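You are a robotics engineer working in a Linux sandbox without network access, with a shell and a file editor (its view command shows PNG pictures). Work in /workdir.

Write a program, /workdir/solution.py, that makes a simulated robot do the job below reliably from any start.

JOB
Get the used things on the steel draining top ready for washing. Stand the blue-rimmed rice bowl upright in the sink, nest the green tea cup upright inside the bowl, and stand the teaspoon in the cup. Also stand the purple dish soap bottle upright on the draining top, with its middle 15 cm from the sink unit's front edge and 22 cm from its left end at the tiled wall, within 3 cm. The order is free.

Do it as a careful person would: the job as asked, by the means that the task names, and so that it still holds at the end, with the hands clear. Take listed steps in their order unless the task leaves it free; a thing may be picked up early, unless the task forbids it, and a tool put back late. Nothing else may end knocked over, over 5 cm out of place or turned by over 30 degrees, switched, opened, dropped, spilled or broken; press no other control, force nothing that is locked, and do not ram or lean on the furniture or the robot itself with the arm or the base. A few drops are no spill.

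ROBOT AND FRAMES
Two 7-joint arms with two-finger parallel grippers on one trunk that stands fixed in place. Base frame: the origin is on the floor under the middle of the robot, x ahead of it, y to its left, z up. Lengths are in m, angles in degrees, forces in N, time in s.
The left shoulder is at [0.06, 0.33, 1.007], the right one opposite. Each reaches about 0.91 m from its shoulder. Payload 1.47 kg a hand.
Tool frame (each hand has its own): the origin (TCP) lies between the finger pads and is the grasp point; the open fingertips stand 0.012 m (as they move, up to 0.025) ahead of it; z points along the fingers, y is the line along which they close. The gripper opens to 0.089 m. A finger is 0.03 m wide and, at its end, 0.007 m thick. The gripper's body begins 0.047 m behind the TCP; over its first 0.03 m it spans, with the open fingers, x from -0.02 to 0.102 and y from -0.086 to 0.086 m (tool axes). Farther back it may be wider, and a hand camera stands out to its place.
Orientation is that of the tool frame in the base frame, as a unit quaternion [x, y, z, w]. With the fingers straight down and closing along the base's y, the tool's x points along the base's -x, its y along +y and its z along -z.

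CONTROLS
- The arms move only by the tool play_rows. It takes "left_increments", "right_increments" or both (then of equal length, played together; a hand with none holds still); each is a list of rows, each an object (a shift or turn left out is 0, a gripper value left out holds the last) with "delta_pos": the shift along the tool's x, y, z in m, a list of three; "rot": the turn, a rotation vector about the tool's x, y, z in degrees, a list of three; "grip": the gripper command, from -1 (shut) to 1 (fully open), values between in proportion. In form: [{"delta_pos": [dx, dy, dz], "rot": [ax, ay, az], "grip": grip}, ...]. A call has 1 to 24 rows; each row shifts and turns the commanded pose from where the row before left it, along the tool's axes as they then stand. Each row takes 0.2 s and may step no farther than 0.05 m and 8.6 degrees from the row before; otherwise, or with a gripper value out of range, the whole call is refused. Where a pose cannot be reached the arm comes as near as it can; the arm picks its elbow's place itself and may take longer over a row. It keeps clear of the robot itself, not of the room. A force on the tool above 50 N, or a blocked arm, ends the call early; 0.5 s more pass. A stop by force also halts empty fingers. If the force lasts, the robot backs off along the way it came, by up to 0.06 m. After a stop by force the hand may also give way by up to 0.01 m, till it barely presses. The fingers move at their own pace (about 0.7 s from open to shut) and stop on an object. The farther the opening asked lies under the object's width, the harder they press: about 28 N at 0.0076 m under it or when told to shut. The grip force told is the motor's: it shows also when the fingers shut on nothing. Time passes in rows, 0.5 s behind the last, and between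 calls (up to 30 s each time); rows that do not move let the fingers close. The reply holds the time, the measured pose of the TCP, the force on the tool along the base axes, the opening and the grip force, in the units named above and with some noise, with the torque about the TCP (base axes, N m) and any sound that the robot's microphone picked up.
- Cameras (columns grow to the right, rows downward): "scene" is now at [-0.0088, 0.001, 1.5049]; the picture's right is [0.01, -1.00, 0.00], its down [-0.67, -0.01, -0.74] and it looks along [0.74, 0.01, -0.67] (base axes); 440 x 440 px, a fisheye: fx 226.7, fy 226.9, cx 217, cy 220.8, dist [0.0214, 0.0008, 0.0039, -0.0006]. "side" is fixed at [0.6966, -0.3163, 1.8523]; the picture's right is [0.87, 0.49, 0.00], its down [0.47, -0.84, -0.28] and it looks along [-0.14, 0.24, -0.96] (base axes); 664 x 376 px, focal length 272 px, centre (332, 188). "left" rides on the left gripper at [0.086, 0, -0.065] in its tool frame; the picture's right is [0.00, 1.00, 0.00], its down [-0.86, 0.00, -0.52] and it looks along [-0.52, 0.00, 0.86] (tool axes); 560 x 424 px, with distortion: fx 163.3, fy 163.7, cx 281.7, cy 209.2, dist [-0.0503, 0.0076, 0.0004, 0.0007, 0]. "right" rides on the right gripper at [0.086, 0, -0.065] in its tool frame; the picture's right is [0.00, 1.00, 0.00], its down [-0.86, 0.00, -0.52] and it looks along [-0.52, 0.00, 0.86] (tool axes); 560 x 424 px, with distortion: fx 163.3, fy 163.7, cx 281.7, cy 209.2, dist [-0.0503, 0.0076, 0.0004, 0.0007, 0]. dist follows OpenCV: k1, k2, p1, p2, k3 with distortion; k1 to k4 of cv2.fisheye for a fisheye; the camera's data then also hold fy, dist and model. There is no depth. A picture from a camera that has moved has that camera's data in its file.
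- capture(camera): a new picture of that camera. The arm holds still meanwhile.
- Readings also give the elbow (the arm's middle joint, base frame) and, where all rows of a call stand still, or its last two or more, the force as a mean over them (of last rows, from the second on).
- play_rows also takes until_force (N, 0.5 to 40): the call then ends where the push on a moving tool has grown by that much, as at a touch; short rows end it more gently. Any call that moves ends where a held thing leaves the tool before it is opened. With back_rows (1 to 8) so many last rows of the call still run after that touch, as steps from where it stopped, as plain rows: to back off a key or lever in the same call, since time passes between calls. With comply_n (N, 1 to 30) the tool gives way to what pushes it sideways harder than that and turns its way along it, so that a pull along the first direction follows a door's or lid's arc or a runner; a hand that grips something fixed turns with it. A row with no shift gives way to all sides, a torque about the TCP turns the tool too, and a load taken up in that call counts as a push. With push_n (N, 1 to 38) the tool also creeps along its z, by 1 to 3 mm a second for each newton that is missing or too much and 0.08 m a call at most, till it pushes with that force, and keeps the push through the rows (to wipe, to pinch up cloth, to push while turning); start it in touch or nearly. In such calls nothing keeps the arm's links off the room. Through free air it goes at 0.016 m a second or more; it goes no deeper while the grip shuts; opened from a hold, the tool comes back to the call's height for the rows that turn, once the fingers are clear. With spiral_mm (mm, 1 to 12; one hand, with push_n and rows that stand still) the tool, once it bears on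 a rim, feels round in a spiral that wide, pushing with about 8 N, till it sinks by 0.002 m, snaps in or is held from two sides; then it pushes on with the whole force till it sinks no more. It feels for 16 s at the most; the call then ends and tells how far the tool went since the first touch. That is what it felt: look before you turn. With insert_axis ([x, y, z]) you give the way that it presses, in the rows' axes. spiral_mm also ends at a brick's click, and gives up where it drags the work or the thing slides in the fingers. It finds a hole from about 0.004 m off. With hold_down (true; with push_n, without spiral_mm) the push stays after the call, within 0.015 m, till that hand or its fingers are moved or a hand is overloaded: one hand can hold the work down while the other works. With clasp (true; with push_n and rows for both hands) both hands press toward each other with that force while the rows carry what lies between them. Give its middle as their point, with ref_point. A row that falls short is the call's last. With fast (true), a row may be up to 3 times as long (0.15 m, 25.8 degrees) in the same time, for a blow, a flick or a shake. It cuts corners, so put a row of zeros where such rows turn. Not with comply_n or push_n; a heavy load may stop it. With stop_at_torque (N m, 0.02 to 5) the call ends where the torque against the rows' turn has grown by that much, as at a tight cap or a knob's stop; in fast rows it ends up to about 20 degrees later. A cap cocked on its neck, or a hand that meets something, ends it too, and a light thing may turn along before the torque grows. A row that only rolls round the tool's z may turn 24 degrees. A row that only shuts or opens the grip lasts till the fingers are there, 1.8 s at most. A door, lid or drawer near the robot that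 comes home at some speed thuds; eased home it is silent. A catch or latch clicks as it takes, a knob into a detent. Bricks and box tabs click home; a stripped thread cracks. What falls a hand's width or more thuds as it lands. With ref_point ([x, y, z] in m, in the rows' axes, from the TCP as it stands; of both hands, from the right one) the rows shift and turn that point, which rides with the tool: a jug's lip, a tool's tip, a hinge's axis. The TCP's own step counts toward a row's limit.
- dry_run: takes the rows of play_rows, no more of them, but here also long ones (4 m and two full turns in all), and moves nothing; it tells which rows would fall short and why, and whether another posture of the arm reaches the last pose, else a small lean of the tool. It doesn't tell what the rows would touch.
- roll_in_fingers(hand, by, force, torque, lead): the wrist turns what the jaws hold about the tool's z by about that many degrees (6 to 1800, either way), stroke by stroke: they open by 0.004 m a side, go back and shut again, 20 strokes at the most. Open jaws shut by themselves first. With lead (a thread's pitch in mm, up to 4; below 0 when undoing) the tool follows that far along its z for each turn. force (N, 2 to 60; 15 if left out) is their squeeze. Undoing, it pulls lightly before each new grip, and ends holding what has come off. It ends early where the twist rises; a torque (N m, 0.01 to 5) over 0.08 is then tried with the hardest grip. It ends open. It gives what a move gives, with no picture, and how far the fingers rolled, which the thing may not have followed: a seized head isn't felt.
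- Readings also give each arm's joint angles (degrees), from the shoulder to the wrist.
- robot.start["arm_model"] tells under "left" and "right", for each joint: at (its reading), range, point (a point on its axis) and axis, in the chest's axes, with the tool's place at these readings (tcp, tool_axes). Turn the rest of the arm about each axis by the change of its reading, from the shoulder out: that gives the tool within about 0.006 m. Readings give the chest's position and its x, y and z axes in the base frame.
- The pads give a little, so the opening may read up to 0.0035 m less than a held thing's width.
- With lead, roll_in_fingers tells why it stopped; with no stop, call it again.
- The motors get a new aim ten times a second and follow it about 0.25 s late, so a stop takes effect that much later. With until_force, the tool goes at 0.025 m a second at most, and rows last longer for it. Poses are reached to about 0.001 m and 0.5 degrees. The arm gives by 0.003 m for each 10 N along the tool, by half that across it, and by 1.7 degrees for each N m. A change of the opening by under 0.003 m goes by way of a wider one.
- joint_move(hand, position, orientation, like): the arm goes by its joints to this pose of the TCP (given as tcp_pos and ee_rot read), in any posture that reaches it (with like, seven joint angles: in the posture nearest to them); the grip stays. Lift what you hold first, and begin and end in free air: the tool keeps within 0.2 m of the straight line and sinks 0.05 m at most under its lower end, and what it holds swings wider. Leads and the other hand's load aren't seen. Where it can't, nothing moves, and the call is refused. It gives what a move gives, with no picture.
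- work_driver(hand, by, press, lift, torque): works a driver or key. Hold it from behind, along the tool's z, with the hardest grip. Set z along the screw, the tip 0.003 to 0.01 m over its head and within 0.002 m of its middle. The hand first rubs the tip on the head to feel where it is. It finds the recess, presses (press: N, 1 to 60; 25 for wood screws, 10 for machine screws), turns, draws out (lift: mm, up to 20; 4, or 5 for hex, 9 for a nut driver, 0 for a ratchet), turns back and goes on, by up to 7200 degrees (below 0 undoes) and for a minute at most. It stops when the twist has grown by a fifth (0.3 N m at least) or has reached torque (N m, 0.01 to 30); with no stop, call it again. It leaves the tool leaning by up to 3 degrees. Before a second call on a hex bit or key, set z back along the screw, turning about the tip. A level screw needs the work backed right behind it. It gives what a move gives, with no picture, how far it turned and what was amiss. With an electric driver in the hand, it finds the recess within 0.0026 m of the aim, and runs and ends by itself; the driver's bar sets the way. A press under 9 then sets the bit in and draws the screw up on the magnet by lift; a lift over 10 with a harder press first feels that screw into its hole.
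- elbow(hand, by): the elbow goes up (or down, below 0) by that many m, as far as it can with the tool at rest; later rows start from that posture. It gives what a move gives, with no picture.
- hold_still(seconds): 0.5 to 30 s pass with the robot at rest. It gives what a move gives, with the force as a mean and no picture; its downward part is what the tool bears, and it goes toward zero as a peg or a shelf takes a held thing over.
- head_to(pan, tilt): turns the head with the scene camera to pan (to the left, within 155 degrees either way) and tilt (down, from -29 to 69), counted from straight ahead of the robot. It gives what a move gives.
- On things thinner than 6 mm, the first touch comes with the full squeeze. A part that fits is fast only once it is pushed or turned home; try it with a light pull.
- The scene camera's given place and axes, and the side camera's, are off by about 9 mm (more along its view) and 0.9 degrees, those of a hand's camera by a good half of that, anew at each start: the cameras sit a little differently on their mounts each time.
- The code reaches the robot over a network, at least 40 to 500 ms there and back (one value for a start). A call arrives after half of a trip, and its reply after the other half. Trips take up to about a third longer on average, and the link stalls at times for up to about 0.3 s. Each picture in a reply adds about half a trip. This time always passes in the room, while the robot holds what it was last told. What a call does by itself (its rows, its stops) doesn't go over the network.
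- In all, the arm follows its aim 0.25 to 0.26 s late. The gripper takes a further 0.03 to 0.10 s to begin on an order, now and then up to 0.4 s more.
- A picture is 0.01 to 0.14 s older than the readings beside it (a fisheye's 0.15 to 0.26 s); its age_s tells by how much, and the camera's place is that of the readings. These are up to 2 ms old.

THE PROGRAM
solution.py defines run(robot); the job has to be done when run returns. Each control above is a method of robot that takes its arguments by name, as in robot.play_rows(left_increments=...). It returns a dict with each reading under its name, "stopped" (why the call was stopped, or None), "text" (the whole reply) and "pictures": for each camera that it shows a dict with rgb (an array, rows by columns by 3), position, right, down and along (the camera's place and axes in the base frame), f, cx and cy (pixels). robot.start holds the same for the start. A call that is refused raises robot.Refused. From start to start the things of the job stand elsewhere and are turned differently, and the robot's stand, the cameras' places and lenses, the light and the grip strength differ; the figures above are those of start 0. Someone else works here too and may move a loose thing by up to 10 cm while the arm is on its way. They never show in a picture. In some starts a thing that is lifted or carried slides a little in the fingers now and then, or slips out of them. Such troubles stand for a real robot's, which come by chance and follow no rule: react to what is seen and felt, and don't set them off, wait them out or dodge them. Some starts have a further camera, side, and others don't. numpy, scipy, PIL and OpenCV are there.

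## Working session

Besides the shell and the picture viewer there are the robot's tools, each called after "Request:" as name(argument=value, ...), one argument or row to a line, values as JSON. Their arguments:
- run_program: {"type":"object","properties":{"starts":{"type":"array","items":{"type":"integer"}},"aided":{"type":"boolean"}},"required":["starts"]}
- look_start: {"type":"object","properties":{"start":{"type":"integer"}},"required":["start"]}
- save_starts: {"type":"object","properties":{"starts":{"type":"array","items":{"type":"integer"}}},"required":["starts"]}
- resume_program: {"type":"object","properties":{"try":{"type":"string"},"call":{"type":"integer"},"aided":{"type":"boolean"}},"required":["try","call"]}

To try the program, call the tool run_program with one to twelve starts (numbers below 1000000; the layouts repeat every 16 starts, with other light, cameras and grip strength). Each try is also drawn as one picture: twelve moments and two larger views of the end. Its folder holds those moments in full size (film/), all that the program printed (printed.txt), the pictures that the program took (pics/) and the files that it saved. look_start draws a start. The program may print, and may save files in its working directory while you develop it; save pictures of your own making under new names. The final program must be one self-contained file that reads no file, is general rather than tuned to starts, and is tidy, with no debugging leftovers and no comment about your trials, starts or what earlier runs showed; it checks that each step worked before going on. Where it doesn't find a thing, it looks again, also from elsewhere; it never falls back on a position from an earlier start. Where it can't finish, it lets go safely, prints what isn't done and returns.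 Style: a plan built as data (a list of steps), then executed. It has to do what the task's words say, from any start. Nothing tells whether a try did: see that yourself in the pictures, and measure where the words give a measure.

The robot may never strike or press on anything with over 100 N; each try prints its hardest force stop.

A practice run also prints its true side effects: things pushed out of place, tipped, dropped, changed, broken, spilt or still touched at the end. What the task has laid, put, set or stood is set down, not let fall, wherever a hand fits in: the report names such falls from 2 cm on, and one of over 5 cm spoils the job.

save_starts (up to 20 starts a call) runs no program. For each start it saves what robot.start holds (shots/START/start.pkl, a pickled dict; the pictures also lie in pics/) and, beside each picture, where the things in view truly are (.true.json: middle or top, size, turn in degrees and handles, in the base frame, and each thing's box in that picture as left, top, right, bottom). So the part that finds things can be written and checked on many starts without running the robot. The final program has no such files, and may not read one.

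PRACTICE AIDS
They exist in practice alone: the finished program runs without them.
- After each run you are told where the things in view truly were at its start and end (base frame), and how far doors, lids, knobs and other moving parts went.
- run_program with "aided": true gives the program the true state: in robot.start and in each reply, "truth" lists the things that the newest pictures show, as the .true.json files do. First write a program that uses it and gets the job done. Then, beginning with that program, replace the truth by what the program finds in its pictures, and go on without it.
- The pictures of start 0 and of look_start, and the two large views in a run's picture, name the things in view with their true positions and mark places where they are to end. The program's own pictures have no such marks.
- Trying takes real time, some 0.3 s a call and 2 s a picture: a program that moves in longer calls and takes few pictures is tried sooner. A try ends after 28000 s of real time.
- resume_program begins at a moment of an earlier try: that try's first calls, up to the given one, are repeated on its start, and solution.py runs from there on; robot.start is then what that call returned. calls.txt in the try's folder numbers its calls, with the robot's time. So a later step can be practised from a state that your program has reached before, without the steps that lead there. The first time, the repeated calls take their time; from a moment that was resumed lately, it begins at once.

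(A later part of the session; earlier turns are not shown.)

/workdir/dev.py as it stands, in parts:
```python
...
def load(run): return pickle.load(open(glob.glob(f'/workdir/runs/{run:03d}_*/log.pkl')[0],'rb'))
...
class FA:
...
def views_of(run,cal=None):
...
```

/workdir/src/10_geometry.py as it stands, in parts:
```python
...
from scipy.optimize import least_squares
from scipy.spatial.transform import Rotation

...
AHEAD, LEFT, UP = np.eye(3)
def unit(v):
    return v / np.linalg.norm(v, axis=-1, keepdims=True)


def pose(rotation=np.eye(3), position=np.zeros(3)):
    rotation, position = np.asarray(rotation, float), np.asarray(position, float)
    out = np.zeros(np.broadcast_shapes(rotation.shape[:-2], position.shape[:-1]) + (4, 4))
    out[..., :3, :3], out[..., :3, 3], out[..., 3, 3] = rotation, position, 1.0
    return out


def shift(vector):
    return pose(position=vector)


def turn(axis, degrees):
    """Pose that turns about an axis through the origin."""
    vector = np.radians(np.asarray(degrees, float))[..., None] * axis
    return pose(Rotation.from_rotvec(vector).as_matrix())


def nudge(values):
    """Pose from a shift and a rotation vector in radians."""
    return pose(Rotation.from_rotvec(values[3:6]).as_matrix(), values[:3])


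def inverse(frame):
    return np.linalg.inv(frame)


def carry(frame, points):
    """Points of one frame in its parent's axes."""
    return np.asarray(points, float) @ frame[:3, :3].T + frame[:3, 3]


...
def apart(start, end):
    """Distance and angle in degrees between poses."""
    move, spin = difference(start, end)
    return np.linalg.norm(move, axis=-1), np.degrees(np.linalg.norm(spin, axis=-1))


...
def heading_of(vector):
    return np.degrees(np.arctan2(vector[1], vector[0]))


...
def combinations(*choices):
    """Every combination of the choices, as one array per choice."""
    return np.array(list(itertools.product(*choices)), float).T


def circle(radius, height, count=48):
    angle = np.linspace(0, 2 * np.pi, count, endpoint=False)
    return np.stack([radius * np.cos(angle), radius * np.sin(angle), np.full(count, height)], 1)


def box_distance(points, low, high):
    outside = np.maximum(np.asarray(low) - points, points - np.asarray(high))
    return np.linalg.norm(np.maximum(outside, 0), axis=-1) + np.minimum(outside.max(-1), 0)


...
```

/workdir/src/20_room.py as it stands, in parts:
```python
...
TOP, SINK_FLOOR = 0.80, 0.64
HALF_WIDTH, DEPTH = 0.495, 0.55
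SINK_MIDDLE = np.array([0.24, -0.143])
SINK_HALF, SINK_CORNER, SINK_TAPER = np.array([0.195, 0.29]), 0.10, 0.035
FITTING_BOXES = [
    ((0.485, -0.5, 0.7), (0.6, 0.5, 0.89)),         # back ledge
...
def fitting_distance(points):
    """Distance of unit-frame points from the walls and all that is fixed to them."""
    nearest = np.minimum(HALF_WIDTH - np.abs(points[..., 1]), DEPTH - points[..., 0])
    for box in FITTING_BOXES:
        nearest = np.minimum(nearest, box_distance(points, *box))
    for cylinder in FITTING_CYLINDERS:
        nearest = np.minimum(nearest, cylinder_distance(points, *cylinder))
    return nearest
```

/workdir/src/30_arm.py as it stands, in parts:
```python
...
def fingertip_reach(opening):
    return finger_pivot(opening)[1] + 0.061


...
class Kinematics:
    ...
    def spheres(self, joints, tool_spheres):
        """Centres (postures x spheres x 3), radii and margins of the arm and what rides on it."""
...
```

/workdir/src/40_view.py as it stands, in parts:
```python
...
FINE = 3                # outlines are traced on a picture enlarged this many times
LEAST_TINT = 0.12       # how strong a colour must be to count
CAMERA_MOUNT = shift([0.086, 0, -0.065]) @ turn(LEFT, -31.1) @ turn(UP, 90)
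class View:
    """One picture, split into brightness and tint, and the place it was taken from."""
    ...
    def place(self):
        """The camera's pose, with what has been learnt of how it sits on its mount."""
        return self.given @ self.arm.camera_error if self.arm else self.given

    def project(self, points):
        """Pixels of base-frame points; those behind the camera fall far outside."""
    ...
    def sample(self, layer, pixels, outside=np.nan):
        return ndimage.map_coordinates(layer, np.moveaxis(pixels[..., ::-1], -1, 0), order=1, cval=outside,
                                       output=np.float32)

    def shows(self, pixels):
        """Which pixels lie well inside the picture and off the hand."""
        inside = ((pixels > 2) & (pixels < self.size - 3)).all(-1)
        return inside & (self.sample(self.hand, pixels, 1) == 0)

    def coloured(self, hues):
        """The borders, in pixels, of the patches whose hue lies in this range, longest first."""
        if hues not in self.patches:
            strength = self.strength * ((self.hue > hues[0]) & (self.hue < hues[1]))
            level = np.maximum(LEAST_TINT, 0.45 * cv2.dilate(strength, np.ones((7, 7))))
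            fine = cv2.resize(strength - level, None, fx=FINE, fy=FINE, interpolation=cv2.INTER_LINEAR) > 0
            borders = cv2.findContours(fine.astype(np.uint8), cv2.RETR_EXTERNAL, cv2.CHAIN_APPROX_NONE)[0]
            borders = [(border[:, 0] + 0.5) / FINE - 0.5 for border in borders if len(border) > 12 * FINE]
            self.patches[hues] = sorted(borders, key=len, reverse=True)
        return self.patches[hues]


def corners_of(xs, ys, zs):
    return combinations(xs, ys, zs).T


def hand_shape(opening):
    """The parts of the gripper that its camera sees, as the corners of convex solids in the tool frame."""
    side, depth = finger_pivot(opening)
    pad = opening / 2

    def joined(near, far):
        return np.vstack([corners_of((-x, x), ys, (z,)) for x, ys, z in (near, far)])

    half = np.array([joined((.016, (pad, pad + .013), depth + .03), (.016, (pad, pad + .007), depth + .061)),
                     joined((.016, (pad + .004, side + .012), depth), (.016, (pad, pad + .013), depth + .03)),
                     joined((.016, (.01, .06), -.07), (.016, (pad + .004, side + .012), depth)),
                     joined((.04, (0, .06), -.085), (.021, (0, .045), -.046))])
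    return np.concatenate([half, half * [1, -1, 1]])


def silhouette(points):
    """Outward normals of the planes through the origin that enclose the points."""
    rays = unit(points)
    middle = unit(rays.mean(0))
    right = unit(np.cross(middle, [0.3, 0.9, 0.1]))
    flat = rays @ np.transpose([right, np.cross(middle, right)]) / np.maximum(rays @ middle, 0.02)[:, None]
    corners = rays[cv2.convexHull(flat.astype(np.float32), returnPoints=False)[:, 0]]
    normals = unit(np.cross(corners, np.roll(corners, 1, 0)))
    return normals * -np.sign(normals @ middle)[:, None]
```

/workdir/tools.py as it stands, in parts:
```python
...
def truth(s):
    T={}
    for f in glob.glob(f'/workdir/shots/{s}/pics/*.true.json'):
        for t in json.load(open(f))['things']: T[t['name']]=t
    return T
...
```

View /workdir/pics/s1.png

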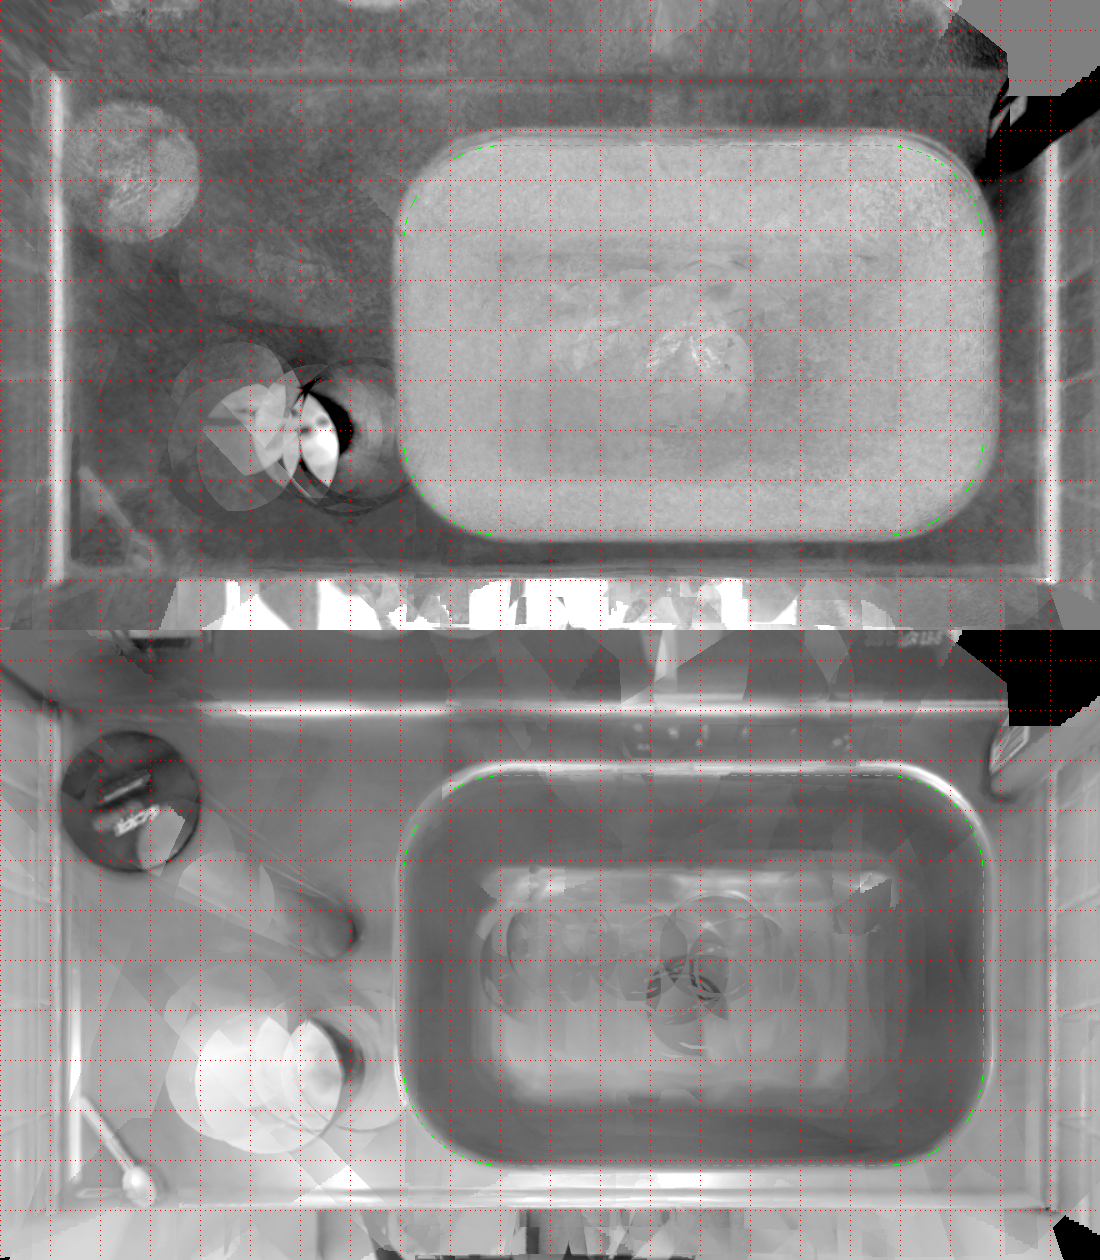

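```bash
cd /workdir && python - <<'E'
s=open('src/20_room.py').read()
s=s.replace('''HALF_WIDTH, DEPTH = 0.495, 0.55
SINK_MIDDLE = np.array([0.24, -0.143])
SINK_HALF, SINK_CORNER, SINK_TAPER = np.array([0.195, 0.29]), 0.10, 0.035
''','''LEFT_END, RIGHT_END, DEPTH = 0.494, -0.5, 0.55
SINK_MIDDLE, SINK_HALF = np.array([0.245, -0.146]), np.array([0.198, 0.294])
SINK_CORNER, SINK_TAPER = 0.10, 0.035
DRAIN, DRAIN_RADIUS = np.array([0.293, -0.148, SINK_FLOOR]), 0.0855
''')
s=s.replace("np.minimum(HALF_WIDTH - np.abs(points[..., 1]), DEPTH - points[..., 0])","np.minimum(np.minimum(LEFT_END - points[..., 1], points[..., 1] - RIGHT_END), DEPTH - points[..., 0])")
open('src/20_room.py','w').write(s)

s=open('src/10_geometry.py').read()
s=s.replace('''def nudge(values):
    """Pose from a shift and a rotation vector in radians."""
    return pose(Rotation.from_rotvec(values[3:6]).as_matrix(), values[:3])
''','''def nudge(values):
    """Pose from a shift and a rotation vector in degrees."""
    return pose(Rotation.from_rotvec(values[..., 3:], degrees=True).as_matrix(), values[..., :3])
''')
s=s.replace('''    """Points of one frame in its parent's axes."""
    return np.asarray(points, float) @ frame[:3, :3].T + frame[:3, 3]
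''','''    """Points of one frame in its parent's axes; a stack of frames gives a stack of point lists."""
    origin = frame[:3, 3] if frame.ndim == 2 else frame[..., None, :3, 3]
    return np.asarray(points, float) @ np.swapaxes(frame[..., :3, :3], -1, -2) + origin
''')
s=s.replace('''def box_distance(points, low, high):''','''def rounded(points, half):
    """A ring of points pulled apart into a rectangle with round corners."""
    return points + np.sign(np.round(points, 9)) * [*half, 0]


def corners_of(xs, ys, zs):
    return combinations(xs, ys, zs).T


def box_distance(points, low, high):''')
s=s.rstrip('\n')+'''


def shell_distance(points, profile, half):
    """Distance from a wall, twice half thick, turned about z from a profile of radii and heights."""
    flat = np.stack([np.hypot(points[..., 0], points[..., 1]), points[..., 2]], -1)[..., None, :] - profile[:-1]
    along = np.diff(profile, axis=0)
    share = np.clip((flat * along).sum(-1) / (along ** 2).sum(-1), 0, 1)
    return np.linalg.norm(flat - share[..., None] * along, axis=-1).min(-1) - half


'''
s=s.replace("from scipy.spatial.transform","from scipy.spatial import cKDTree\nfrom scipy.spatial.transform")
open('src/10_geometry.py','w').write(s)
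E
cat > src/25_things.py <<'E'
# ---------------------------------------------------------------- the things of the job
# A thing's frame has its origin under its middle and z up as it normally stands or lies.

THING_MARGIN = 0.001


class Thing:
    """What a thing looks like, what room it takes, how it can rest, and where it was last seen."""

    def __init__(self, name, parts, balls, rests, hull=None, hues=None):
        self.name, self.parts, self.rests, self.hull, self.hues = name, parts, rests, hull, hues
        self.spheres = np.array([(*centre, radius, THING_MARGIN) for ring, radius in balls for centre in ring])
        self.middle = (self.spheres[:, :3].min(0) + self.spheres[:, :3].max(0)) / 2
        self.pose = None

    @property
    def centre(self):
        return carry(self.pose, self.middle)

    def distance(self, points):
        local = carry(inverse(self.pose), points)
        return np.min([measure(local, *sizes) for measure, *sizes in self.parts], axis=0)

    def carried(self, in_hand):
        """Its spheres in the tool frame."""
        return np.column_stack([carry(in_hand, self.spheres[:, :3]), self.spheres[:, 3:]])


def dish(name, hues, outside, floor, lying):
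    """An open round dish from its outer profile of radii and heights."""
    wall = np.vstack([(0, floor - 0.002), np.maximum(np.subtract(outside, (0.002, 0)), (0, floor - 0.002))[1:]])
    balls = [(circle(radius - 0.004, max(height - 0.003, 0.005), 12), 0.004) for radius, height in outside[::2]]
    return Thing(name, [(shell_distance, wall, 0.002)], balls, [np.eye(4), lying],
                 np.vstack([circle(radius, height) for radius, height in outside]), hues)


BOWL_FLOOR = CUP_FLOOR = 0.01
BOWL_RIM, CUP_RIM = (0.0578, 0.06), (0.0328, 0.078)
CAP_HEIGHT, CAP_RADIUS, BOTTLE_HALF = 0.16, 0.013, (0.029, 0.02)
SPOON_TIP, SPOON_END = np.array([0.066, 0, 0.007]), np.array([-0.063, 0, 0.001])


def rice_bowl():
    outside = [(0.023, 0.005), (0.0374, 0.018), (0.0435, 0.03), (0.051, 0.045), BOWL_RIM]
    return dish("bowl", (195, 238), outside, BOWL_FLOOR, shift(0.061 * UP) @ turn(AHEAD, 180))


def tea_cup():
    outside = [(0.0246, 0.004), (0.0268, 0.012), (0.030, 0.04), (0.0315, 0.058), CUP_RIM]
    return dish("cup", (90, 165), outside, CUP_FLOOR, shift(0.027 * UP) @ turn(AHEAD, 85.5))


def soap_bottle():
    x, y = BOTTLE_HALF
    parts = [(box_distance, (-x, -y, 0), (x, y, 0.15)), (cylinder_distance, 0.15 * UP, 0.17 * UP, CAP_RADIUS),
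             (cylinder_distance, 0.17 * UP, 0.189 * UP, 0.0055)]
    balls = [(corners_of((-0.022, 0.022), (-0.013, 0.013), np.linspace(0.008, 0.143, 6)), 0.007),
             (np.outer((0.16, 0.18), UP), 0.011)]
    hull = np.vstack([rounded(circle(radius, height, 16), (0.0212, 0.0114))
                      for radius, height in ((0.002, 0), (0.005, 0.004), (0.005, 0.143), (0.002, 0.148))])
    rests = [np.eye(4), shift(y * UP) @ turn(AHEAD, 90), shift(x * UP) @ turn(LEFT, 90)]
    return Thing("bottle", parts, balls, rests, hull, (240, 280))


def teaspoon():
    parts = [(box_distance, (-0.063, -0.005, 0), (0.024, 0.005, 0.007)),
             (box_distance, (0.024, -0.013, 0), (0.066, 0.013, 0.008))]
    balls = [(np.linspace((-0.06, 0, 0.004), (0.02, 0, 0.005), 9), 0.003),
             ([(0.045, -0.009, 0.005), (0.045, 0.009, 0.005), (0.056, -0.005, 0.005), (0.056, 0.005, 0.005),
               (0.033, 0, 0.005), (0.062, 0, 0.005)], 0.003)]
    return Thing("spoon", parts, balls, [np.eye(4)])


E
python - <<'E'
s=open('/workdir/src/40_view.py').read()
a=s.index("    def coloured(self"); b=s.index("def hand_shape")
s=s[:a]+'''    def coloured(self, hues):
        """The outlines of the patches whose hue lies in this range, longest first.

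        An outline has a row for each of its points: the ray to it, then the outward normal there.
        """
        if hues not in self.patches:
            strength = self.strength * ((self.hue > hues[0]) & (self.hue < hues[1]))
            level = np.maximum(LEAST_TINT, 0.45 * cv2.dilate(strength, np.ones((7, 7))))
            fine = cv2.resize(strength - level, None, fx=FINE, fy=FINE, interpolation=cv2.INTER_LINEAR) > 0
            borders = cv2.findContours(fine.astype(np.uint8), cv2.RETR_EXTERNAL, cv2.CHAIN_APPROX_NONE)[0]
            self.patches[hues] = []
            for border in sorted(borders, key=len, reverse=True):
                pixels = (border[:, 0] + 0.5) / FINE - 0.5
                if self.shows(pixels).sum() > 12 * FINE:
                    rays = self.rays(pixels)
                    normals = unit(np.cross(rays, np.roll(rays, -6, 0) - np.roll(rays, 6, 0)) + 1e-12)
                    self.patches[hues].append(np.hstack([rays, normals])[self.shows(pixels)])
        return self.patches[hues]

    def meets_level(self, ray, height):
        """Where a ray of the camera crosses a height."""
        direction = self.place[:3, :3] @ ray
        return self.place[:3, 3] + direction * (height - self.place[2, 3]) / min(direction[2], -0.02)


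'''+s[b:]
a=s.index("def silhouette(")
s=s[:a]
s=s.replace('''        return ndimage.map_coordinates(layer, np.moveaxis(pixels[..., ::-1], -1, 0), order=1, cval=outside,
                                       output=np.float32)
''','''        where = np.moveaxis(pixels[..., ::-1], -1, 0)
        return ndimage.map_coordinates(layer, where, order=1, cval=outside, output=np.float32)

    def read(self, layer, points):
        """A layer's values at base-frame points; NaN where the picture does not show them."""
        return self.sample(np.where(self.hand, np.nan, layer), self.project(points))
''')
open('/workdir/src/40_view.py','w').write(s)
E
cat > src/45_finding.py <<'E'
# ---------------------------------------------------------------- finding by edges

def best_of(score, poses):
    """The pose that scores highest, and its score."""
    scores = np.concatenate([score(poses[first:first + 2000]) for first in range(0, len(poses), 2000)])
    return poses[np.argmax(scores)], scores.max()


def around(start, steps, reach=1):
    """A grid of poses about the start: steps along and about its axes, so many to either side."""
    reach = np.broadcast_to(reach, 6) * (np.asarray(steps) > 0)
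    return start @ nudge(combinations(*[np.arange(-n, n + 1) for n in reach]).T * steps)


def climb(score, start, steps, rounds=3):
    """Improve a pose in ever smaller steps; tells it and its score."""
    for k in range(3 * rounds):
        start, value = best_of(score, around(start, np.divide(steps, 2 ** (k // 3))))
    return start, value


def contrast(view, layer, poses, high, low, full):
    """For each pose, how much higher a layer is at some of its points than at their partners: -1 to 1."""
    gap = view.read(layer, carry(poses, high)) - view.read(layer, carry(poses, low))
    return np.nan_to_num(np.tanh(gap / full)).mean(-1)


# A fingertip's outline from its pad's front middle: both ends of an edge, and the way out across it.
FINGER_EDGES = [
    ((.015, .0075, -.036), (.015, .0074, -.019), (0, 1, 0)), ((.015, .0066, -.014), (.015, .0067, -.003), (0, 1, 0)),
    ((.014, .0055, -.0013), (.014, .002, -.0013), (0, 0, 1)), ((.011, 0, -.001), (-.013, 0, -.001), (0, -1, 0)),
    ((-.015, -.0001, -.004), (-.015, -.0003, -.034), (0, -1, 0)),
]


def camera_error(views):
    """How a hand's camera sits off its mount, from where its pictures show the dark fingertips."""
    edge = np.vstack([np.linspace(start, end, 6) for start, end, _ in FINGER_EDGES])
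    out = np.repeat([way for _, _, way in FINGER_EDGES], 6, axis=0)

    def score(errors, gap):
        total = 0
        for view in views:
            tip = edge + [0, view.opening / 2, fingertip_reach(view.opening)]
            tools = view.place @ inverse(CAMERA_MOUNT @ errors)
            grey = np.exp(view.brightness)
            outer, inner = (view.sample(grey, view.project(carry(tools, np.vstack([side, side * [1, -1, 1]]))))
                            for side in (tip + gap * out, tip - gap * out))
            total += np.nan_to_num(np.tanh((outer - inner) / 40)).mean(-1)
        return total / len(views)

    rough, _ = best_of(lambda errors: score(errors, 0.002), around(np.eye(4), [0.002] * 3 + [0] * 3, 8))
    return climb(lambda errors: score(errors, 0.0008), rough, [0.0008] * 3 + [0, 0, 0.4])[0]


def unit_score(views, poses, gap):
    """How well the pictures show the warm-tinted sink and sealing strips and the dark drain there."""
    inner, outer = (rounded(circle(0.11 + side, TOP, 40), (0.0955, 0.1925)) + [*SINK_MIDDLE, 0] for side in (-gap, gap))
    strips = corners_of(np.linspace(0.03, 0.3, 8), (LEFT_END - 0.004, RIGHT_END + 0.004), [TOP + 0.008])
    beside = strips * [1, 1 - 2 * (0.005 + gap), 1]
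    floor, drain = (circle(DRAIN_RADIUS + side, 0, 20) + DRAIN for side in (gap, -gap))
    return np.mean([0.45 * contrast(view, view.warmth, poses, inner, outer, 0.06)
                    + 0.2 * contrast(view, view.warmth, poses, strips, beside, 0.08)
                    + 0.35 * contrast(view, view.brightness, poses, floor, drain, 0.5) for view in views], axis=0)


def find_unit(views, near=None):
    """The sink unit's pose and how sure that is."""
    if near is None:
        grid = around(shift(0.35 * AHEAD), [0.02, 0.02, 0, 0, 0, 3], [11, 6, 0, 0, 0, 3])
        near, _ = best_of(lambda poses: unit_score(views, poses, 0.016), grid)
        near, _ = climb(lambda poses: unit_score(views, poses, 0.01), near, [0.006, 0.006, 0, 0, 0, 1], 1)
    return climb(lambda poses: unit_score(views, poses, 0.005), near, [0.003, 0.003, 0, 0, 0, 0.4])


def spoon_points():
    """Three rows of points: on the spoon, and beside it to either side; the handle's come first."""
    along = np.linspace(-0.058, 0.018, 12)
    handle = np.column_stack([along, 0 * along, 0.0045 + 0.055 * along])
    side = np.outer(0.0058 - 0.035 * along, LEFT)
    ring, middle = circle(1, 0, 14)[np.r_[:6, 9:14]], [0.0455, 0, 0.0075]
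    inside, outside = middle + ring * [0.018, 0.0105, 0], middle + ring * [0.025, 0.0175, 0]
    return np.array([np.vstack([handle, inside]), np.vstack([handle + side, outside]),
                     np.vstack([handle - side, outside])])


SPOON_POINTS = spoon_points()


def spoon_likeness(values):
    """From brightness at the spoon's points (last two axes): 1 where all of it stands out, 0 where none."""
    sides = values[..., :1, :] - values[..., 1:, :]
    handle = np.maximum(sides.min(-2), -0.7 * sides.max(-2))[..., :12]
    bowl = np.maximum(sides[..., 0, 12:], -0.5 * sides[..., 0, 12:])
    handle, bowl = (np.nan_to_num(np.tanh(np.maximum(part, 0) / 0.15), nan=0.25).mean(-1) for part in (handle, bowl))
    return np.sqrt(handle * bowl)


def spoon_score(view, poses):
    points = carry(poses, SPOON_POINTS.reshape(-1, 3))
    return spoon_likeness(view.read(view.brightness, points).reshape(len(poses), *SPOON_POINTS.shape[:2]))


def lying_spoons(view, ground, free):
    """Likely poses of the spoon lying on a level; free marks the grid points of ground where it may."""
    pitch = np.linalg.norm(ground[1, 0] - ground[0, 0])
    pad = int(0.075 / pitch)
    flat = np.pad(view.read(view.brightness, ground + 0.005 * UP), pad, constant_values=np.nan)
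    rows, columns = np.nonzero(free & np.isfinite(flat[pad:-pad, pad:-pad]))
    yaws = np.arange(0, 360, 6)
    offsets = np.rint(carry(turn(UP, yaws)[:, None], SPOON_POINTS)[..., :2] / pitch).astype(int) + pad
    scores = np.array([spoon_likeness(flat[rows[:, None, None] + offset[..., 0], columns[:, None, None] + offset[..., 1]])
                       for offset in offsets])
    places, found = ground[rows, columns], []
    best, yaw = scores.max(0), yaws[scores.argmax(0)] + heading_of(ground[1, 0] - ground[0, 0])
    for _ in range(4 if len(places) else 0):
        k = np.argmax(best)
        found.append(shift(places[k]) @ turn(UP, yaw[k]))
        best[np.linalg.norm(places - places[k], axis=1) < 0.025] = 0
    return found


# ---------------------------------------------------------------- finding by colour

def silhouette(points):
    """Corner rays of the cone from the origin round the points, and the outward normal before each."""
    rays = unit(points)
    middle = unit(rays.mean(0))
    right = unit(np.cross(middle, [0.3, 0.9, 0.1]))
    flat = rays @ np.transpose([right, np.cross(middle, right)]) / np.maximum(rays @ middle, 0.02)[:, None]
    corners = rays[cv2.convexHull(flat.astype(np.float32), returnPoints=False)[:, 0]]
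    normals = unit(np.cross(corners, np.roll(corners, 1, 0)) + 1e-15)
    return corners, normals * -np.sign(normals @ middle)[:, None]


def outline_matches(view, thing, place, pixels):
    """Rays to the thing's colour within so many pixels of its outline there, and the share so matched."""
    patches = view.coloured(thing.hues)
    corners, normals = silhouette(carry(inverse(view.place) @ place, thing.hull))
    before = np.roll(corners, 1, 0)
    lengths = np.linalg.norm(corners - before, axis=1)
    marks = np.linspace(0, lengths.sum(), 80, endpoint=False)
    side = np.searchsorted(np.cumsum(lengths), marks, side="right")
    share = (np.cumsum(lengths)[side] - marks) / lengths[side]
    rays = unit(corners[side] + (before - corners)[side] * share[:, None])
    wanted = np.hstack([rays, normals[side]])[view.shows(view.project(carry(view.place, rays)))]
    if not patches or len(wanted) < 8:
        return np.zeros((0, 3)), 0.0
    seen, weights = np.vstack(patches), np.repeat([view.focal, 2.5], 3)
    distance, nearest = cKDTree(seen * weights).query(wanted * weights)
    close = distance < pixels + 0.0012 * view.focal / np.linalg.norm((inverse(view.place) @ place)[:3, 3])
    return seen[nearest[close], :3], close.sum() / max(len(wanted), 40)


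def fit_outline(view, thing, start, freedom, pivot=None, gates=(14, 5, 2.5)):
    """Fit the thing to its coloured outline; tells its pose and the share of the outline that matches.

    freedom is how far it may well lie off along and about the axes of pivot (the base's, at its middle).
    """
    pivot = shift(carry(start, thing.middle)) if pivot is None else pivot
    spread = np.diag(freedom)[np.asarray(freedom) > 0]
    values, to_camera, in_pivot = np.zeros(len(spread)), inverse(view.place), inverse(pivot) @ start

    def placed(values):
        return pivot @ nudge(values @ spread) @ in_pivot

    def misfit(values, rays):
        normals = silhouette(carry(to_camera @ placed(values), thing.hull))[1]
        return np.concatenate([(rays @ normals.T).max(1) * view.focal - 0.15, values])

    for gate in gates:
        rays, _ = outline_matches(view, thing, placed(values), gate)
        if len(rays) < 12:
            return start, 0.0
        values = least_squares(misfit, values + 1e-3, args=(rays,), loss="soft_l1", f_scale=gate / 6,
                               diff_step=1e-3, max_nfev=10).x
    return placed(values), outline_matches(view, thing, placed(values), 1.5)[1]


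E
cat > /tmp/t1.py <<'E'
exec(open('/workdir/dev.py').read())
def startviews(s):
    st=start(s); V={}
    for n in ('left','right'):
        a=FA(n); a.st=st; V[n]=View(st['pictures'][n],a); a.camera_error=camera_error([V[n]])
    V['scene']=View(st['pictures']['scene'])
    for n in V: V[n].rgb=st['pictures'][n]['rgb']
    return V
if __name__=='__main__':
  for s in list(range(0,32))+[1000,1001,5002,70003]:
    t=time.time(); V=startviews(s); T=truth(s); x=T['sink bowl']['top'][0]-.245
    U,sc=find_unit(list(V.values())); U2,sc2=find_unit([V['left'],V['right']],U); t1=time.time()-t
    f=lambda U:'%5.1f %5.1f %5.1f'%((U[0,3]-x)*1e3,U[1,3]*1e3,heading_of(U[:3,0]))
    o=f'{s:5d} unit {f(U)} {sc:.2f} |{f(U2)} {sc2:.2f} '
    for th,n,cam in ((rice_bowl(),'used rice bowl','left'),(tea_cup(),'tea cup','left'),(soap_bottle(),'dish soap bottle','right')):
        P=shift(T[n]['centre'][:2]+[.8])@turn(UP,T[n]['yaw']); Q,c=fit_outline(V[cam],th,shift([.01,.01,0])@P,[.05,.05,0,0,0,30*(th.name=='bottle')])
        o+='|%5.1f %5.1f %.2f'%(*((Q-P)[:2,3]*1e3),c)
    print(o,'%.1f %.1f'%(t1,time.time()-t-t1))
E
python /tmp/t1.py
```

```text
    0 unit  -6.9  -4.5   1.5 0.39 | -3.9  -5.2   1.1 0.39 | -6.9   1.5 0.44| -2.0   3.0 0.82| 10.0  10.0 0.00 0.9 0.1
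    1 unit   2.0  -2.9   0.2 0.49 |  1.2  -2.2   0.1 0.57 |  2.7  -0.7 1.00|  5.4  -2.2 0.94| 10.0  10.0 0.00 0.8 0.1
    2 unit  -5.8  -0.7   0.4 0.38 |  0.2  11.3  -0.8 0.38 | -3.9  -2.7 0.79| -2.6   1.9 0.86| 10.0  10.0 0.00 0.9 0.1
    3 unit  -7.0   1.6   0.5 0.48 | -4.0   1.6   0.1 0.45 |  1.2  -0.2 1.00|  2.6  -2.3 0.93| -2.4   2.4 0.89 0.9 0.1
    4 unit   5.3   7.6  -1.3 0.40 |  4.5   8.3  -1.3 0.46 |  1.1  -1.5 0.89|  5.4  -5.1 0.75| -0.4   9.8 0.94 0.9 0.1
    5 unit  -0.4  14.9  -2.0 0.37 |  1.2  16.4  -2.7 0.37 | -3.0   0.0 0.99| -3.3  -2.4 0.90| -2.7  -2.1 0.85 0.9 0.1
    6 unit  -2.6  -9.9   0.6 0.36 |  1.7  -2.3   0.6 0.39 |  0.6   1.3 0.81|  6.2   2.2 0.88| 10.0  10.0 0.00 0.9 0.1
    7 unit   5.7   3.7  -0.3 0.36 |  4.2   1.5   0.4 0.47 |  2.1   2.9 1.00|  6.0  -0.0 0.86|  4.8   0.2 0.99 0.9 0.1
    8 unit  -1.0   0.7   0.2 0.44 | -1.0   0.7   0.0 0.45 | -1.2  -2.8 0.46|  3.5  -1.5 0.82| 10.0  10.0 0.00 0.9 0.1
    9 unit  -1.0  -4.5   0.9 0.49 |  2.8  -6.7   0.2 0.47 |  0.3  -4.7 0.61|  4.3  -5.6 0.88| 10.0  10.0 0.00 0.9 0.1
   10 unit   0.6  -9.0   1.3 0.44 | -2.5  -6.8   1.0 0.40 | -5.4   0.2 0.81| -0.1  -1.4 0.68| -2.1  -1.5 0.90 0.9 0.1
   11 unit -11.0  13.0   1.9 0.39 |-18.4   8.3   2.4 0.28 | -6.1  -2.5 0.69| -8.0   0.1 0.84|  0.2   6.4 0.90 0.8 0.1
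   12 unit  -3.5  -2.9  -0.4 0.47 | -3.5  -3.7   0.0 0.59 |  2.2  -3.0 0.99|  1.1  -5.8 0.88| -5.1  -6.8 0.89 0.8 0.1
   13 unit  -5.0  -2.3   0.5 0.56 | -4.3  -3.0   0.5 0.53 | -2.8   1.7 0.69| -3.1   2.4 0.91| -0.5  -1.0 0.93 0.7 0.1
   14 unit  -6.2  -3.7   1.2 0.40 | -6.2  -3.7   1.2 0.45 | -0.3  -0.4 0.99|  0.8  -0.1 0.86| 10.0  10.0 0.00 0.8 0.1
   15 unit -11.0   0.6   0.7 0.37 |-11.0  -1.6   0.9 0.47 | -1.3   0.4 1.00| -0.8  -3.1 0.72| -5.3   1.3 0.90 0.8 0.1
   16 unit   1.6   9.8  -1.6 0.36 |  1.6   9.8  -1.6 0.45 | -3.2  -2.2 0.75|  3.0  -2.8 0.88| 10.0  10.0 0.00 0.7 0.1
   17 unit   2.8 -20.1   2.8 0.30 |  0.6 -21.0   4.3 0.30 |  2.1   3.4 0.91|  0.7  -0.1 0.89| 10.0  10.0 0.00 0.8 0.1
   18 unit   1.6  -1.6  -0.2 0.57 |  1.6  -1.6  -0.2 0.53 |  1.2  -4.4 0.66|  6.0  -2.1 0.91| 10.0  10.0 0.00 0.8 0.1
   19 unit  -9.4   0.1   1.3 0.41 | -7.0  -4.4   0.9 0.43 | -1.2   1.1 0.97| -1.8  -1.1 0.75|  0.9  -1.4 0.89 0.8 0.1
   20 unit   1.3  14.5   0.5 0.37 |  1.3  13.8   0.6 0.26 | -1.7  -2.1 0.72|  0.9  -3.2 0.89|  2.0  -3.4 0.97 0.8 0.1
   21 unit  -8.0  -8.2   0.8 0.39 | -8.0  -8.2   0.8 0.52 | -1.1  -1.6 1.00| -2.4  -3.4 0.93| -1.8   0.0 0.90 0.8 0.1
   22 unit  -4.0  -0.7  -0.4 0.39 | -1.7   9.0  -1.3 0.38 | -2.1  -0.7 0.85| -2.2  -1.6 0.86| 10.0  10.0 0.00 0.8 0.1
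   23 unit  -8.3   0.0   1.0 0.36 | -3.8   0.8   0.7 0.44 | -5.3   1.0 0.56|  1.5   0.1 0.66| -4.7   7.8 0.90 0.8 0.1
   24 unit  -6.2  -6.0   0.5 0.42 | -7.0  -5.3   0.4 0.48 | -4.3  -2.4 0.97| -3.4  -4.5 0.95| 10.0  10.0 0.00 0.8 0.1
   25 unit  -5.5  -6.1   0.3 0.42 | -5.5  -6.1   0.3 0.57 | -1.5  -1.9 1.00| -1.2  -6.7 0.85| 10.0  10.0 0.00 0.8 0.1
   26 unit  -1.0  -3.0  -0.4 0.39 | -1.0  -0.7  -0.6 0.46 | -4.1  -4.0 0.44|  2.2  -6.6 0.68| -2.6  -6.1 0.91 0.9 0.1
   27 unit  -3.3   0.8   0.2 0.35 | -3.2  -1.5   0.1 0.41 | -1.9  -0.5 0.93| -2.5  -0.6 0.73| 10.0  10.0 0.00 0.9 0.1
   28 unit   3.4  -3.1  -0.1 0.49 |  1.2  -1.6  -0.1 0.52 |  1.7  -2.3 0.89|  4.8  -4.2 0.89| 10.0  10.0 0.00 0.9 0.1
   29 unit   5.9  -2.9  -0.4 0.48 |  0.7  -2.1   0.3 0.52 |  1.6   0.6 0.75|  4.6  -0.1 0.80|-19.1   8.7 0.90 0.8 0.1
   30 unit  -0.7   8.2  -1.4 0.42 | -0.8   4.5  -1.1 0.43 |  0.4  -3.6 0.68|  4.0  -4.1 0.71| -4.8   3.6 0.65 0.8 0.1
   31 unit   1.8   2.2  -0.5 0.43 |  1.0   0.0  -0.5 0.48 | -1.0  -0.0 1.00| -0.0  -2.9 0.90|  1.0  -5.9 0.90 0.8 0.2
 1000 unit  -0.2  -6.8   0.6 0.37 |  0.5  -4.5   0.5 0.42 | -1.2   0.7 1.00| -1.4   0.5 0.91| 10.0  10.0 0.00 0.9 0.1
 1001 unit  -8.1 -14.2   2.5 0.39 | -5.3  -8.9   1.8 0.41 |  2.7  -1.2 1.00|  2.5  -2.9 0.75| 10.0  10.0 0.00 0.9 0.1
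 5002 unit  -4.7   1.6  -0.4 0.39 | -5.5  -0.6   0.5 0.43 | -3.5   0.1 0.82|  1.0  -1.4 0.97| -4.8   5.5 0.89 0.8 0.1
70003 unit   7.3   0.8  -1.1 0.41 | -4.8  -3.6   0.2 0.47 | -2.2  -0.5 1.00| -2.8  -1.8 0.90|  1.4  -3.3 0.88 0.9 0.1
```

```bash
cd /workdir && cat > /tmp/t2.py <<'E'
exec(open('/tmp/t1.py').read().split("if __name__")[0])
V=views_of(6); ref=pickle.load(open('/workdir/cal6.pkl','rb'))
def six(E): return np.r_[E[:3,3]*1e3,Rotation.from_matrix(E[:3,:3]).as_rotvec(degrees=True)].round(2)
for n,ks in (('left',[0]),('left',[0,1,6]),('left',range(12)),('right',[12]),('right',[13,15,18]),('right',range(12,21))):
    vs=[V[k] for k in ks]; vs[0].arm.camera_error=np.eye(4); E=camera_error(vs); print(n,six(E),six(ref[n])); vs[0].arm.camera_error=E
for ks in ([0],[1],[6],[0,6],[0,1,6],[15],[13,15],[0,6,13,15],[0,1,2,6,7,8,12,13,14,15]):
    U,sc=find_unit([V[k] for k in ks],shift([.35,.005,0])); print(ks,six(shift([-.345,0,0])@U),round(sc,2))
for th,P in ((rice_bowl(),shift([.495,.213,.8])),(tea_cup(),shift([.625,.22,.8])),(soap_bottle(),shift([.781,-.453,.8])@turn(UP,-5))):
    print(th.name,[(k,*map(float,np.round((Q-P)[:2,3]*1e3,1)),round(float(c),2)) for k in range(21) for Q,c in [fit_outline(V[k],th,shift([.006,.006,0])@P,[.05,.05,0,0,0,30*(th.name=='bottle')])] if c>.3])
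def spoon(v,U,T):
    g=carry(U,np.stack(np.broadcast_arrays(np.arange(0,.48,.003)[:,None],np.arange(.1,.49,.003)[None],TOP),-1))
    t=time.time(); c=lying_spoons(v,g,np.ones(g.shape[:2],bool)); r=sorted([climb(lambda p:spoon_score(v,p),p,[.002,.002,0,0,0,2],2) for p in c],key=lambda a:-a[1])
    if not r: return 'none'
    return str(six(inverse(T)@r[0][0])[[0,1,5]])+str(np.round([x[1] for x in r],2))+' %.1f'%(time.time()-t)
for k in (0,1,2,6,8,12): print(k,spoon(V[k],shift([.345,0,0]),shift([.408,.428,.8])@turn(UP,-140)))
for s in range(16,32):
    S=startviews(s); T=truth(s); t=T['teaspoon']
    print(s,spoon(S['left'],shift([T['sink bowl']['top'][0]-.245,0,0]),shift(t['centre'][:2]+[.8])@turn(UP,t['yaw'])))
E
python /tmp/t2.py
```

```text
left [-2.8  1.   4.2  0.   0.   0.2] [-1.71  0.59  3.05 -0.33 -0.48  0.47]
left [-2.8  1.   4.   0.   0.   0.3] [-1.71  0.59  3.05 -0.33 -0.48  0.47]
left [-2.8  1.   4.   0.   0.   0.3] [-1.71  0.59  3.05 -0.33 -0.48  0.47]
right [-0.8  6.4 -4.6  0.   0.   0.3] [-0.68  7.47 -4.71  0.5  -0.08  0.33]
right [-0.8  6.6 -4.8  0.   0.   0.3] [-0.68  7.47 -4.71  0.5  -0.08  0.33]
right [-0.8  6.6 -5.   0.   0.   0.4] [-0.68  7.47 -4.71  0.5  -0.08  0.33]
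[0] [ 8.73 -7.03  0.    0.    0.    0.8 ] 0.28
[1] [ 1.22 -5.48  0.    0.    0.    0.6 ] 0.45
[6] [ 2.01  4.25  0.    0.    0.   -0.8 ] 0.42
[0, 6] [0.49 0.51 0.   0.   0.   0.1 ] 0.33
[0, 1, 6] [-1.74 -7.01  0.    0.    0.    1.  ] 0.35
[15] [-2.51  3.55  0.    0.    0.   -0.6 ] 0.69
[13, 15] [-0.19  8.75  0.    0.    0.   -1.5 ] 0.55
[0, 6, 13, 15] [-2.5  -0.23  0.    0.    0.    0.4 ] 0.42
[0, 1, 2, 6, 7, 8, 12, 13, 14, 15] [-1.75  0.52  0.    0.    0.    0.2 ] 0.37
bowl [(0, 1.4, 1.0, 1.0), (1, 1.9, -1.3, 0.76), (2, -0.0, -1.7, 1.0), (3, 0.9, -0.7, 1.0), (4, 1.6, -0.4, 0.85), (5, -1.5, -0.5, 0.88), (6, -0.2, -4.2, 0.96), (8, -2.0, 2.8, 1.0), (12, 1.9, 2.6, 0.93), (15, -1.5, 1.6, 1.0)]
cup [(0, 1.5, 0.7, 1.0), (1, 1.1, -0.2, 1.0), (2, -2.1, -0.9, 0.99), (3, 0.6, 0.2, 1.0), (4, 1.0, 0.0, 0.86), (5, -4.7, -1.8, 0.95), (6, -2.2, -3.5, 0.99), (8, -4.1, 0.3, 0.99), (9, -4.3, -0.9, 0.8), (10, 0.0, -0.1, 0.5), (12, 1.9, 3.1, 1.0), (15, -1.9, -2.6, 1.0)]
bottle [(3, 6.2, 2.6, 0.75), (5, 5.0, 2.4, 1.0), (8, -2.1, 8.0, 0.45), (9, 2.7, 3.8, 0.93), (11, -3.9, 13.3, 0.94), (12, 3.9, -1.5, 0.42), (14, 0.8, 3.1, 0.35), (15, -0.8, 0.6, 0.7), (16, 7.8, -4.1, 0.89), (17, 6.0, -2.4, 0.94), (18, -0.5, 1.8, 0.81), (19, 6.5, -0.7, 0.93), (20, 3.9, -1.2, 0.82)]
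0 [154.35 109.38  51.  ][0.93 0.91 0.84 0.83] 2.0
1 [-93.    24.51 -40.  ][0.88 0.85 0.8  0.8 ] 1.9
2 [-166.55   92.53  -37.  ][0.88 0.87 0.8  0.8 ] 1.6
6 [0.9  9.04 2.  ][0.94 0.79 0.71 0.68] 1.0
8 [ 74.91 303.96 -39.  ][0.72 0.62 0.56 0.44] 1.0
12 [ 63.67 310.79 -39.  ][0.74 0.74 0.62 0.6 ] 1.2
16 [-2.66  1.69 -0.  ][0.99 0.86 0.84 0.83] 2.0
17 [ 2.12  0.61 -1.  ][0.98 0.88 0.82 0.81] 1.9
18 [ 2.03 -1.96  0.  ][1.   0.91 0.91 0.9 ] 1.8
19 [-0.03  1.07 -1.  ][0.98 0.93 0.92 0.87] 2.0
20 [ 0.02  1.   -0.  ][0.99 0.82 0.81 0.79] 2.4
21 [-3.79 -4.2  -1.  ][1.   0.95 0.95 0.85] 2.3
22 [-1.81 -1.89 -0.  ][1.   0.89 0.72 0.71] 2.2
23 [-2.   -2.98  1.  ][0.99 0.9  0.87 0.84] 2.5
24 [-2.71  5.58 -0.  ][0.99 0.89 0.87 0.86] 2.4
25 [-1.05 -4.45 -0.  ][1.   0.87 0.86 0.78] 2.3
26 [ 3.64 -5.72  1.  ][0.94 0.86 0.81 0.79] 2.0
27 [-1.49 -2.24  0.  ][0.98 0.88 0.83 0.79] 2.0
28 [-0.42 -1.9  -0.  ][0.98 0.95 0.95 0.87] 2.2
29 [-3.33 -1.17  1.  ][0.95 0.89 0.89 0.78] 1.9
30 [ 3.71 -0.04 -1.  ][1.   0.83 0.83 0.79] 1.9
31 [ 0.88  2.44 -1.  ][0.99 0.85 0.81 0.79] 1.6
```

```bash
cd /workdir && python - <<'E'
s=open('src/45_finding.py').read()
a=s.index("def spoon_points"); b=s.index("# ---------------------------------------------------------------- finding by colour")
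s=s[:a]+'''def spoon_outline():
    """Points round the spoon and their outward normals: each side of the handle, then of the scoop."""
    along, angle = np.linspace(-0.06, 0.017, 12), np.linspace(0.1, 2.55, 12)
    handle = np.column_stack([along, 0.003 - 0.034 * along, 0.0047 + 0.055 * along])
    scoop = np.column_stack([0.0455 + 0.021 * np.cos(angle), 0.014 * np.sin(angle), np.full(12, 0.0075)])
    ways = np.tile(LEFT, (12, 1)), unit(np.column_stack([2 * np.cos(angle), 3 * np.sin(angle), 0 * angle]))
    return [np.vstack([part * [1, side, 1] for part in parts for side in (1, -1)]) for parts in ((handle, scoop), ways)]


SPOON_EDGE, SPOON_OUT = spoon_outline()


def spoon_score(view, poses, gap=0.0015):
    """For each pose, how well the edges in the picture run along the spoon's outline: 0 to 1."""
    ways = np.array([SPOON_OUT, np.cross(UP, SPOON_OUT)])
    probes = np.array([SPOON_EDGE - gap * ways, SPOON_EDGE + gap * ways]).reshape(-1, 3)
    values = view.read(view.brightness, carry(poses, probes)).reshape(len(poses), 2, 2, 4, -1)
    across, along = np.moveaxis(values[:, 0] - values[:, 1], 1, 0)
    agreement = (across ** 2 - along ** 2) / (across ** 2 + along ** 2 + 0.05 ** 2) * np.where(across > 0, 1, 0.6)
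    parts = np.nansum(agreement, -1) / np.maximum(np.isfinite(agreement).sum(-1), 8)
    return np.maximum(parts, 0.02).prod(-1) ** 0.25


def lying_spoons(view, corner, free, pitch):
    """Likely poses of the spoon lying on a level: free marks the cells of a grid where it may."""
    cells = np.dstack([*np.indices(free.shape) * pitch, np.full(free.shape, 0.005)])
    flat = view.read(view.brightness, carry(corner, cells))
    slope = np.nan_to_num(np.gradient(flat, axis=0) + 1j * np.gradient(flat, axis=1))
    slope /= np.hypot(np.abs(slope), 0.03)
    layers = np.float32([slope.real, slope.imag, (slope ** 2).real, (slope ** 2).imag])
    half, yaws, scores = int(0.07 / pitch), np.arange(0, 360, 5), []
    for frame in turn(UP, yaws):
        rows, columns = np.rint(carry(frame, SPOON_EDGE)[:, :2] / pitch).astype(int).T + half
        out = carry(frame, SPOON_OUT) @ [1, 1j, 0]
        kernels = np.zeros((4, 2 * half + 1, 2 * half + 1), np.float32)
        kernels[:, rows, columns] = -out.real / 2, -out.imag / 2, (out ** 2).real, (out ** 2).imag
        scores.append(sum(cv2.filter2D(layer, -1, kernel) for layer, kernel in zip(layers, kernels)) * free)
    best, yaw = np.max(scores, axis=0), yaws[np.argmax(scores, axis=0)]
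    rows, columns = np.nonzero((best == ndimage.maximum_filter(best, 7)) & (best > 0))
    return [corner @ shift([rows[k] * pitch, columns[k] * pitch, 0]) @ turn(UP, yaw[rows[k], columns[k]])
            for k in np.argsort(-best[rows, columns])[:25]]


'''+s[b:]
open('src/45_finding.py','w').write(s)
s=open('src/40_view.py').read()
s=s.replace("return self.sample(np.where(self.hand, np.nan, layer), self.project(points))","""pixels = self.project(points)
        return np.where(self.shows(pixels), self.sample(layer, pixels), np.nan)""")
open('src/40_view.py','w').write(s)
E
cat > /tmp/t3.py <<'E'
exec(open('/tmp/t1.py').read().split("if __name__")[0])
V=views_of(6,'/workdir/cal6.pkl')
def six(E): return np.r_[E[:3,3]*1e3,Rotation.from_matrix(E[:3,:3]).as_rotvec(degrees=True)].round(1)
def spoon(v,U,T):
    t=time.time(); c=lying_spoons(v,U@shift([-.04,.06,TOP]),np.ones((270,240),bool),.002); r=sorted([climb(lambda p:spoon_score(v,p),p,[.001,.001,0,0,0,1.5],2) for p in c],key=lambda a:-a[1])
    if not r: return 'none'
    o=[x[1] for x in r if apart(x[0],r[0][0])[0]>.02]
    return str(six(inverse(T)@r[0][0])[[0,1,5]])+' %.2f next %.2f %.1fs'%(r[0][1],o[0],time.time()-t)
for k in (0,1,2,6,8,12): print(k,spoon(V[k],shift([.345,0,0]),shift([.408,.428,.8])@turn(UP,-140)))
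for s in range(16,32):
    S=startviews(s); T=truth(s); t=T['teaspoon']
    print(s,spoon(S['left'],shift([T['sink bowl']['top'][0]-.245,0,0]),shift(t['centre'][:2]+[.8])@turn(UP,t['yaw'])))
U=shift([.345,0,0])[None]; vs=[V[k] for k in (0,1,2,6,7,8,12,13,14,15)]
from scipy.optimize import minimize
def sink(x):
    i,o=(rounded(circle(x[0]+s,x[1],40),x[2:4])+[x[4],x[5],0] for s in (-.004,.004)); return -np.mean([contrast(v,v.warmth,U,i,o,.06) for v in vs])
def nm(f,x0):
    x0=np.array(x0); r=minimize(f,x0,method='Nelder-Mead',options=dict(initial_simplex=np.vstack([x0,x0+.004*np.eye(len(x0))]),xatol=1e-4,fatol=1e-4)); print(r.x,r.fun,f(x0))
nm(sink,[.11,.8,.0955,.1925,.245,-.146])
for y in (.49,-.496):
    def strip(x):
        p=corners_of(np.linspace(.03,.3,8),[x[0]],[x[1]]); return -np.mean([contrast(v,v.warmth,U,p,p+d,.08) for v in V[:21] for d in ([0,-np.sign(y)*.009,0],[0,0,.012])])
    nm(strip,[y,.808])
def drain(x):
    i,o=(circle(x[0]+s,0,20)+x[1:] for s in (.004,-.004)); return -np.mean([contrast(v,v.brightness,U,i,o,.5) for v in vs])
nm(drain,[.0855,.293,-.148,.64])
E
python /tmp/t3.py
```

```text
0 [-1.2 -0.1 -0.8] 0.78 next 0.71 1.1s
1 [-58.7 -13.2 -44.3] 0.64 next 0.58 1.1s
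2 [-2.   1.4  1. ] 0.78 next 0.69 1.2s
6 [-1.5  0.2  0.2] 0.88 next 0.50 1.4s
8 [ 66.9 311.4 -39.8] 0.49 next 0.45 1.3s
12 [-305.5  177.4  133.2] 0.50 next 0.49 1.4s
16 [-0.3  1.9 -0.8] 0.95 next 0.65 1.2s
17 [ 2.   0.3 -1. ] 0.90 next 0.71 1.1s
18 [ 3.  -1.7  0.2] 0.96 next 0.63 1.4s
19 [ 2.5  0.5 -0.7] 0.93 next 0.66 1.3s
20 [ 0.5  2.  -0.3] 0.95 next 0.72 1.4s
21 [-2.4 -4.2 -0.5] 0.95 next 0.60 1.1s
22 [-1.7 -2.2 -0.5] 0.96 next 0.68 1.2s
23 [-1.  -3.5  1.2] 0.92 next 0.70 1.1s
24 [-1.   6.3 -0.5] 0.94 next 0.72 1.1s
25 [ 1.5 -4.1 -1. ] 0.91 next 0.59 1.5s
26 [ 5.3 -5.7  2. ] 0.79 next 0.70 1.5s
27 [ 0.3 -3.1  0.7] 0.91 next 0.72 1.5s
28 [ 0.8 -1.4 -0.2] 0.93 next 0.68 1.6s
29 [-2.2 -0.1 -0.3] 0.82 next 0.55 1.6s
30 [ 4.  -0.2  0.8] 0.88 next 0.59 1.4s
31 [ 2.1  2.9 -0.5] 0.94 next 0.73 1.6s
[ 0.1111  0.7993  0.0956  0.1887  0.2475 -0.1462] -0.3998550772666931 -0.34093451
[0.4955 0.7967] -0.21988700330257416 -0.114710264
[-0.4986  0.8009] -0.2177259624004364 -0.115710534
[ 0.0842  0.2911 -0.1472  0.6351] -0.771849513053894 -0.5655899
```

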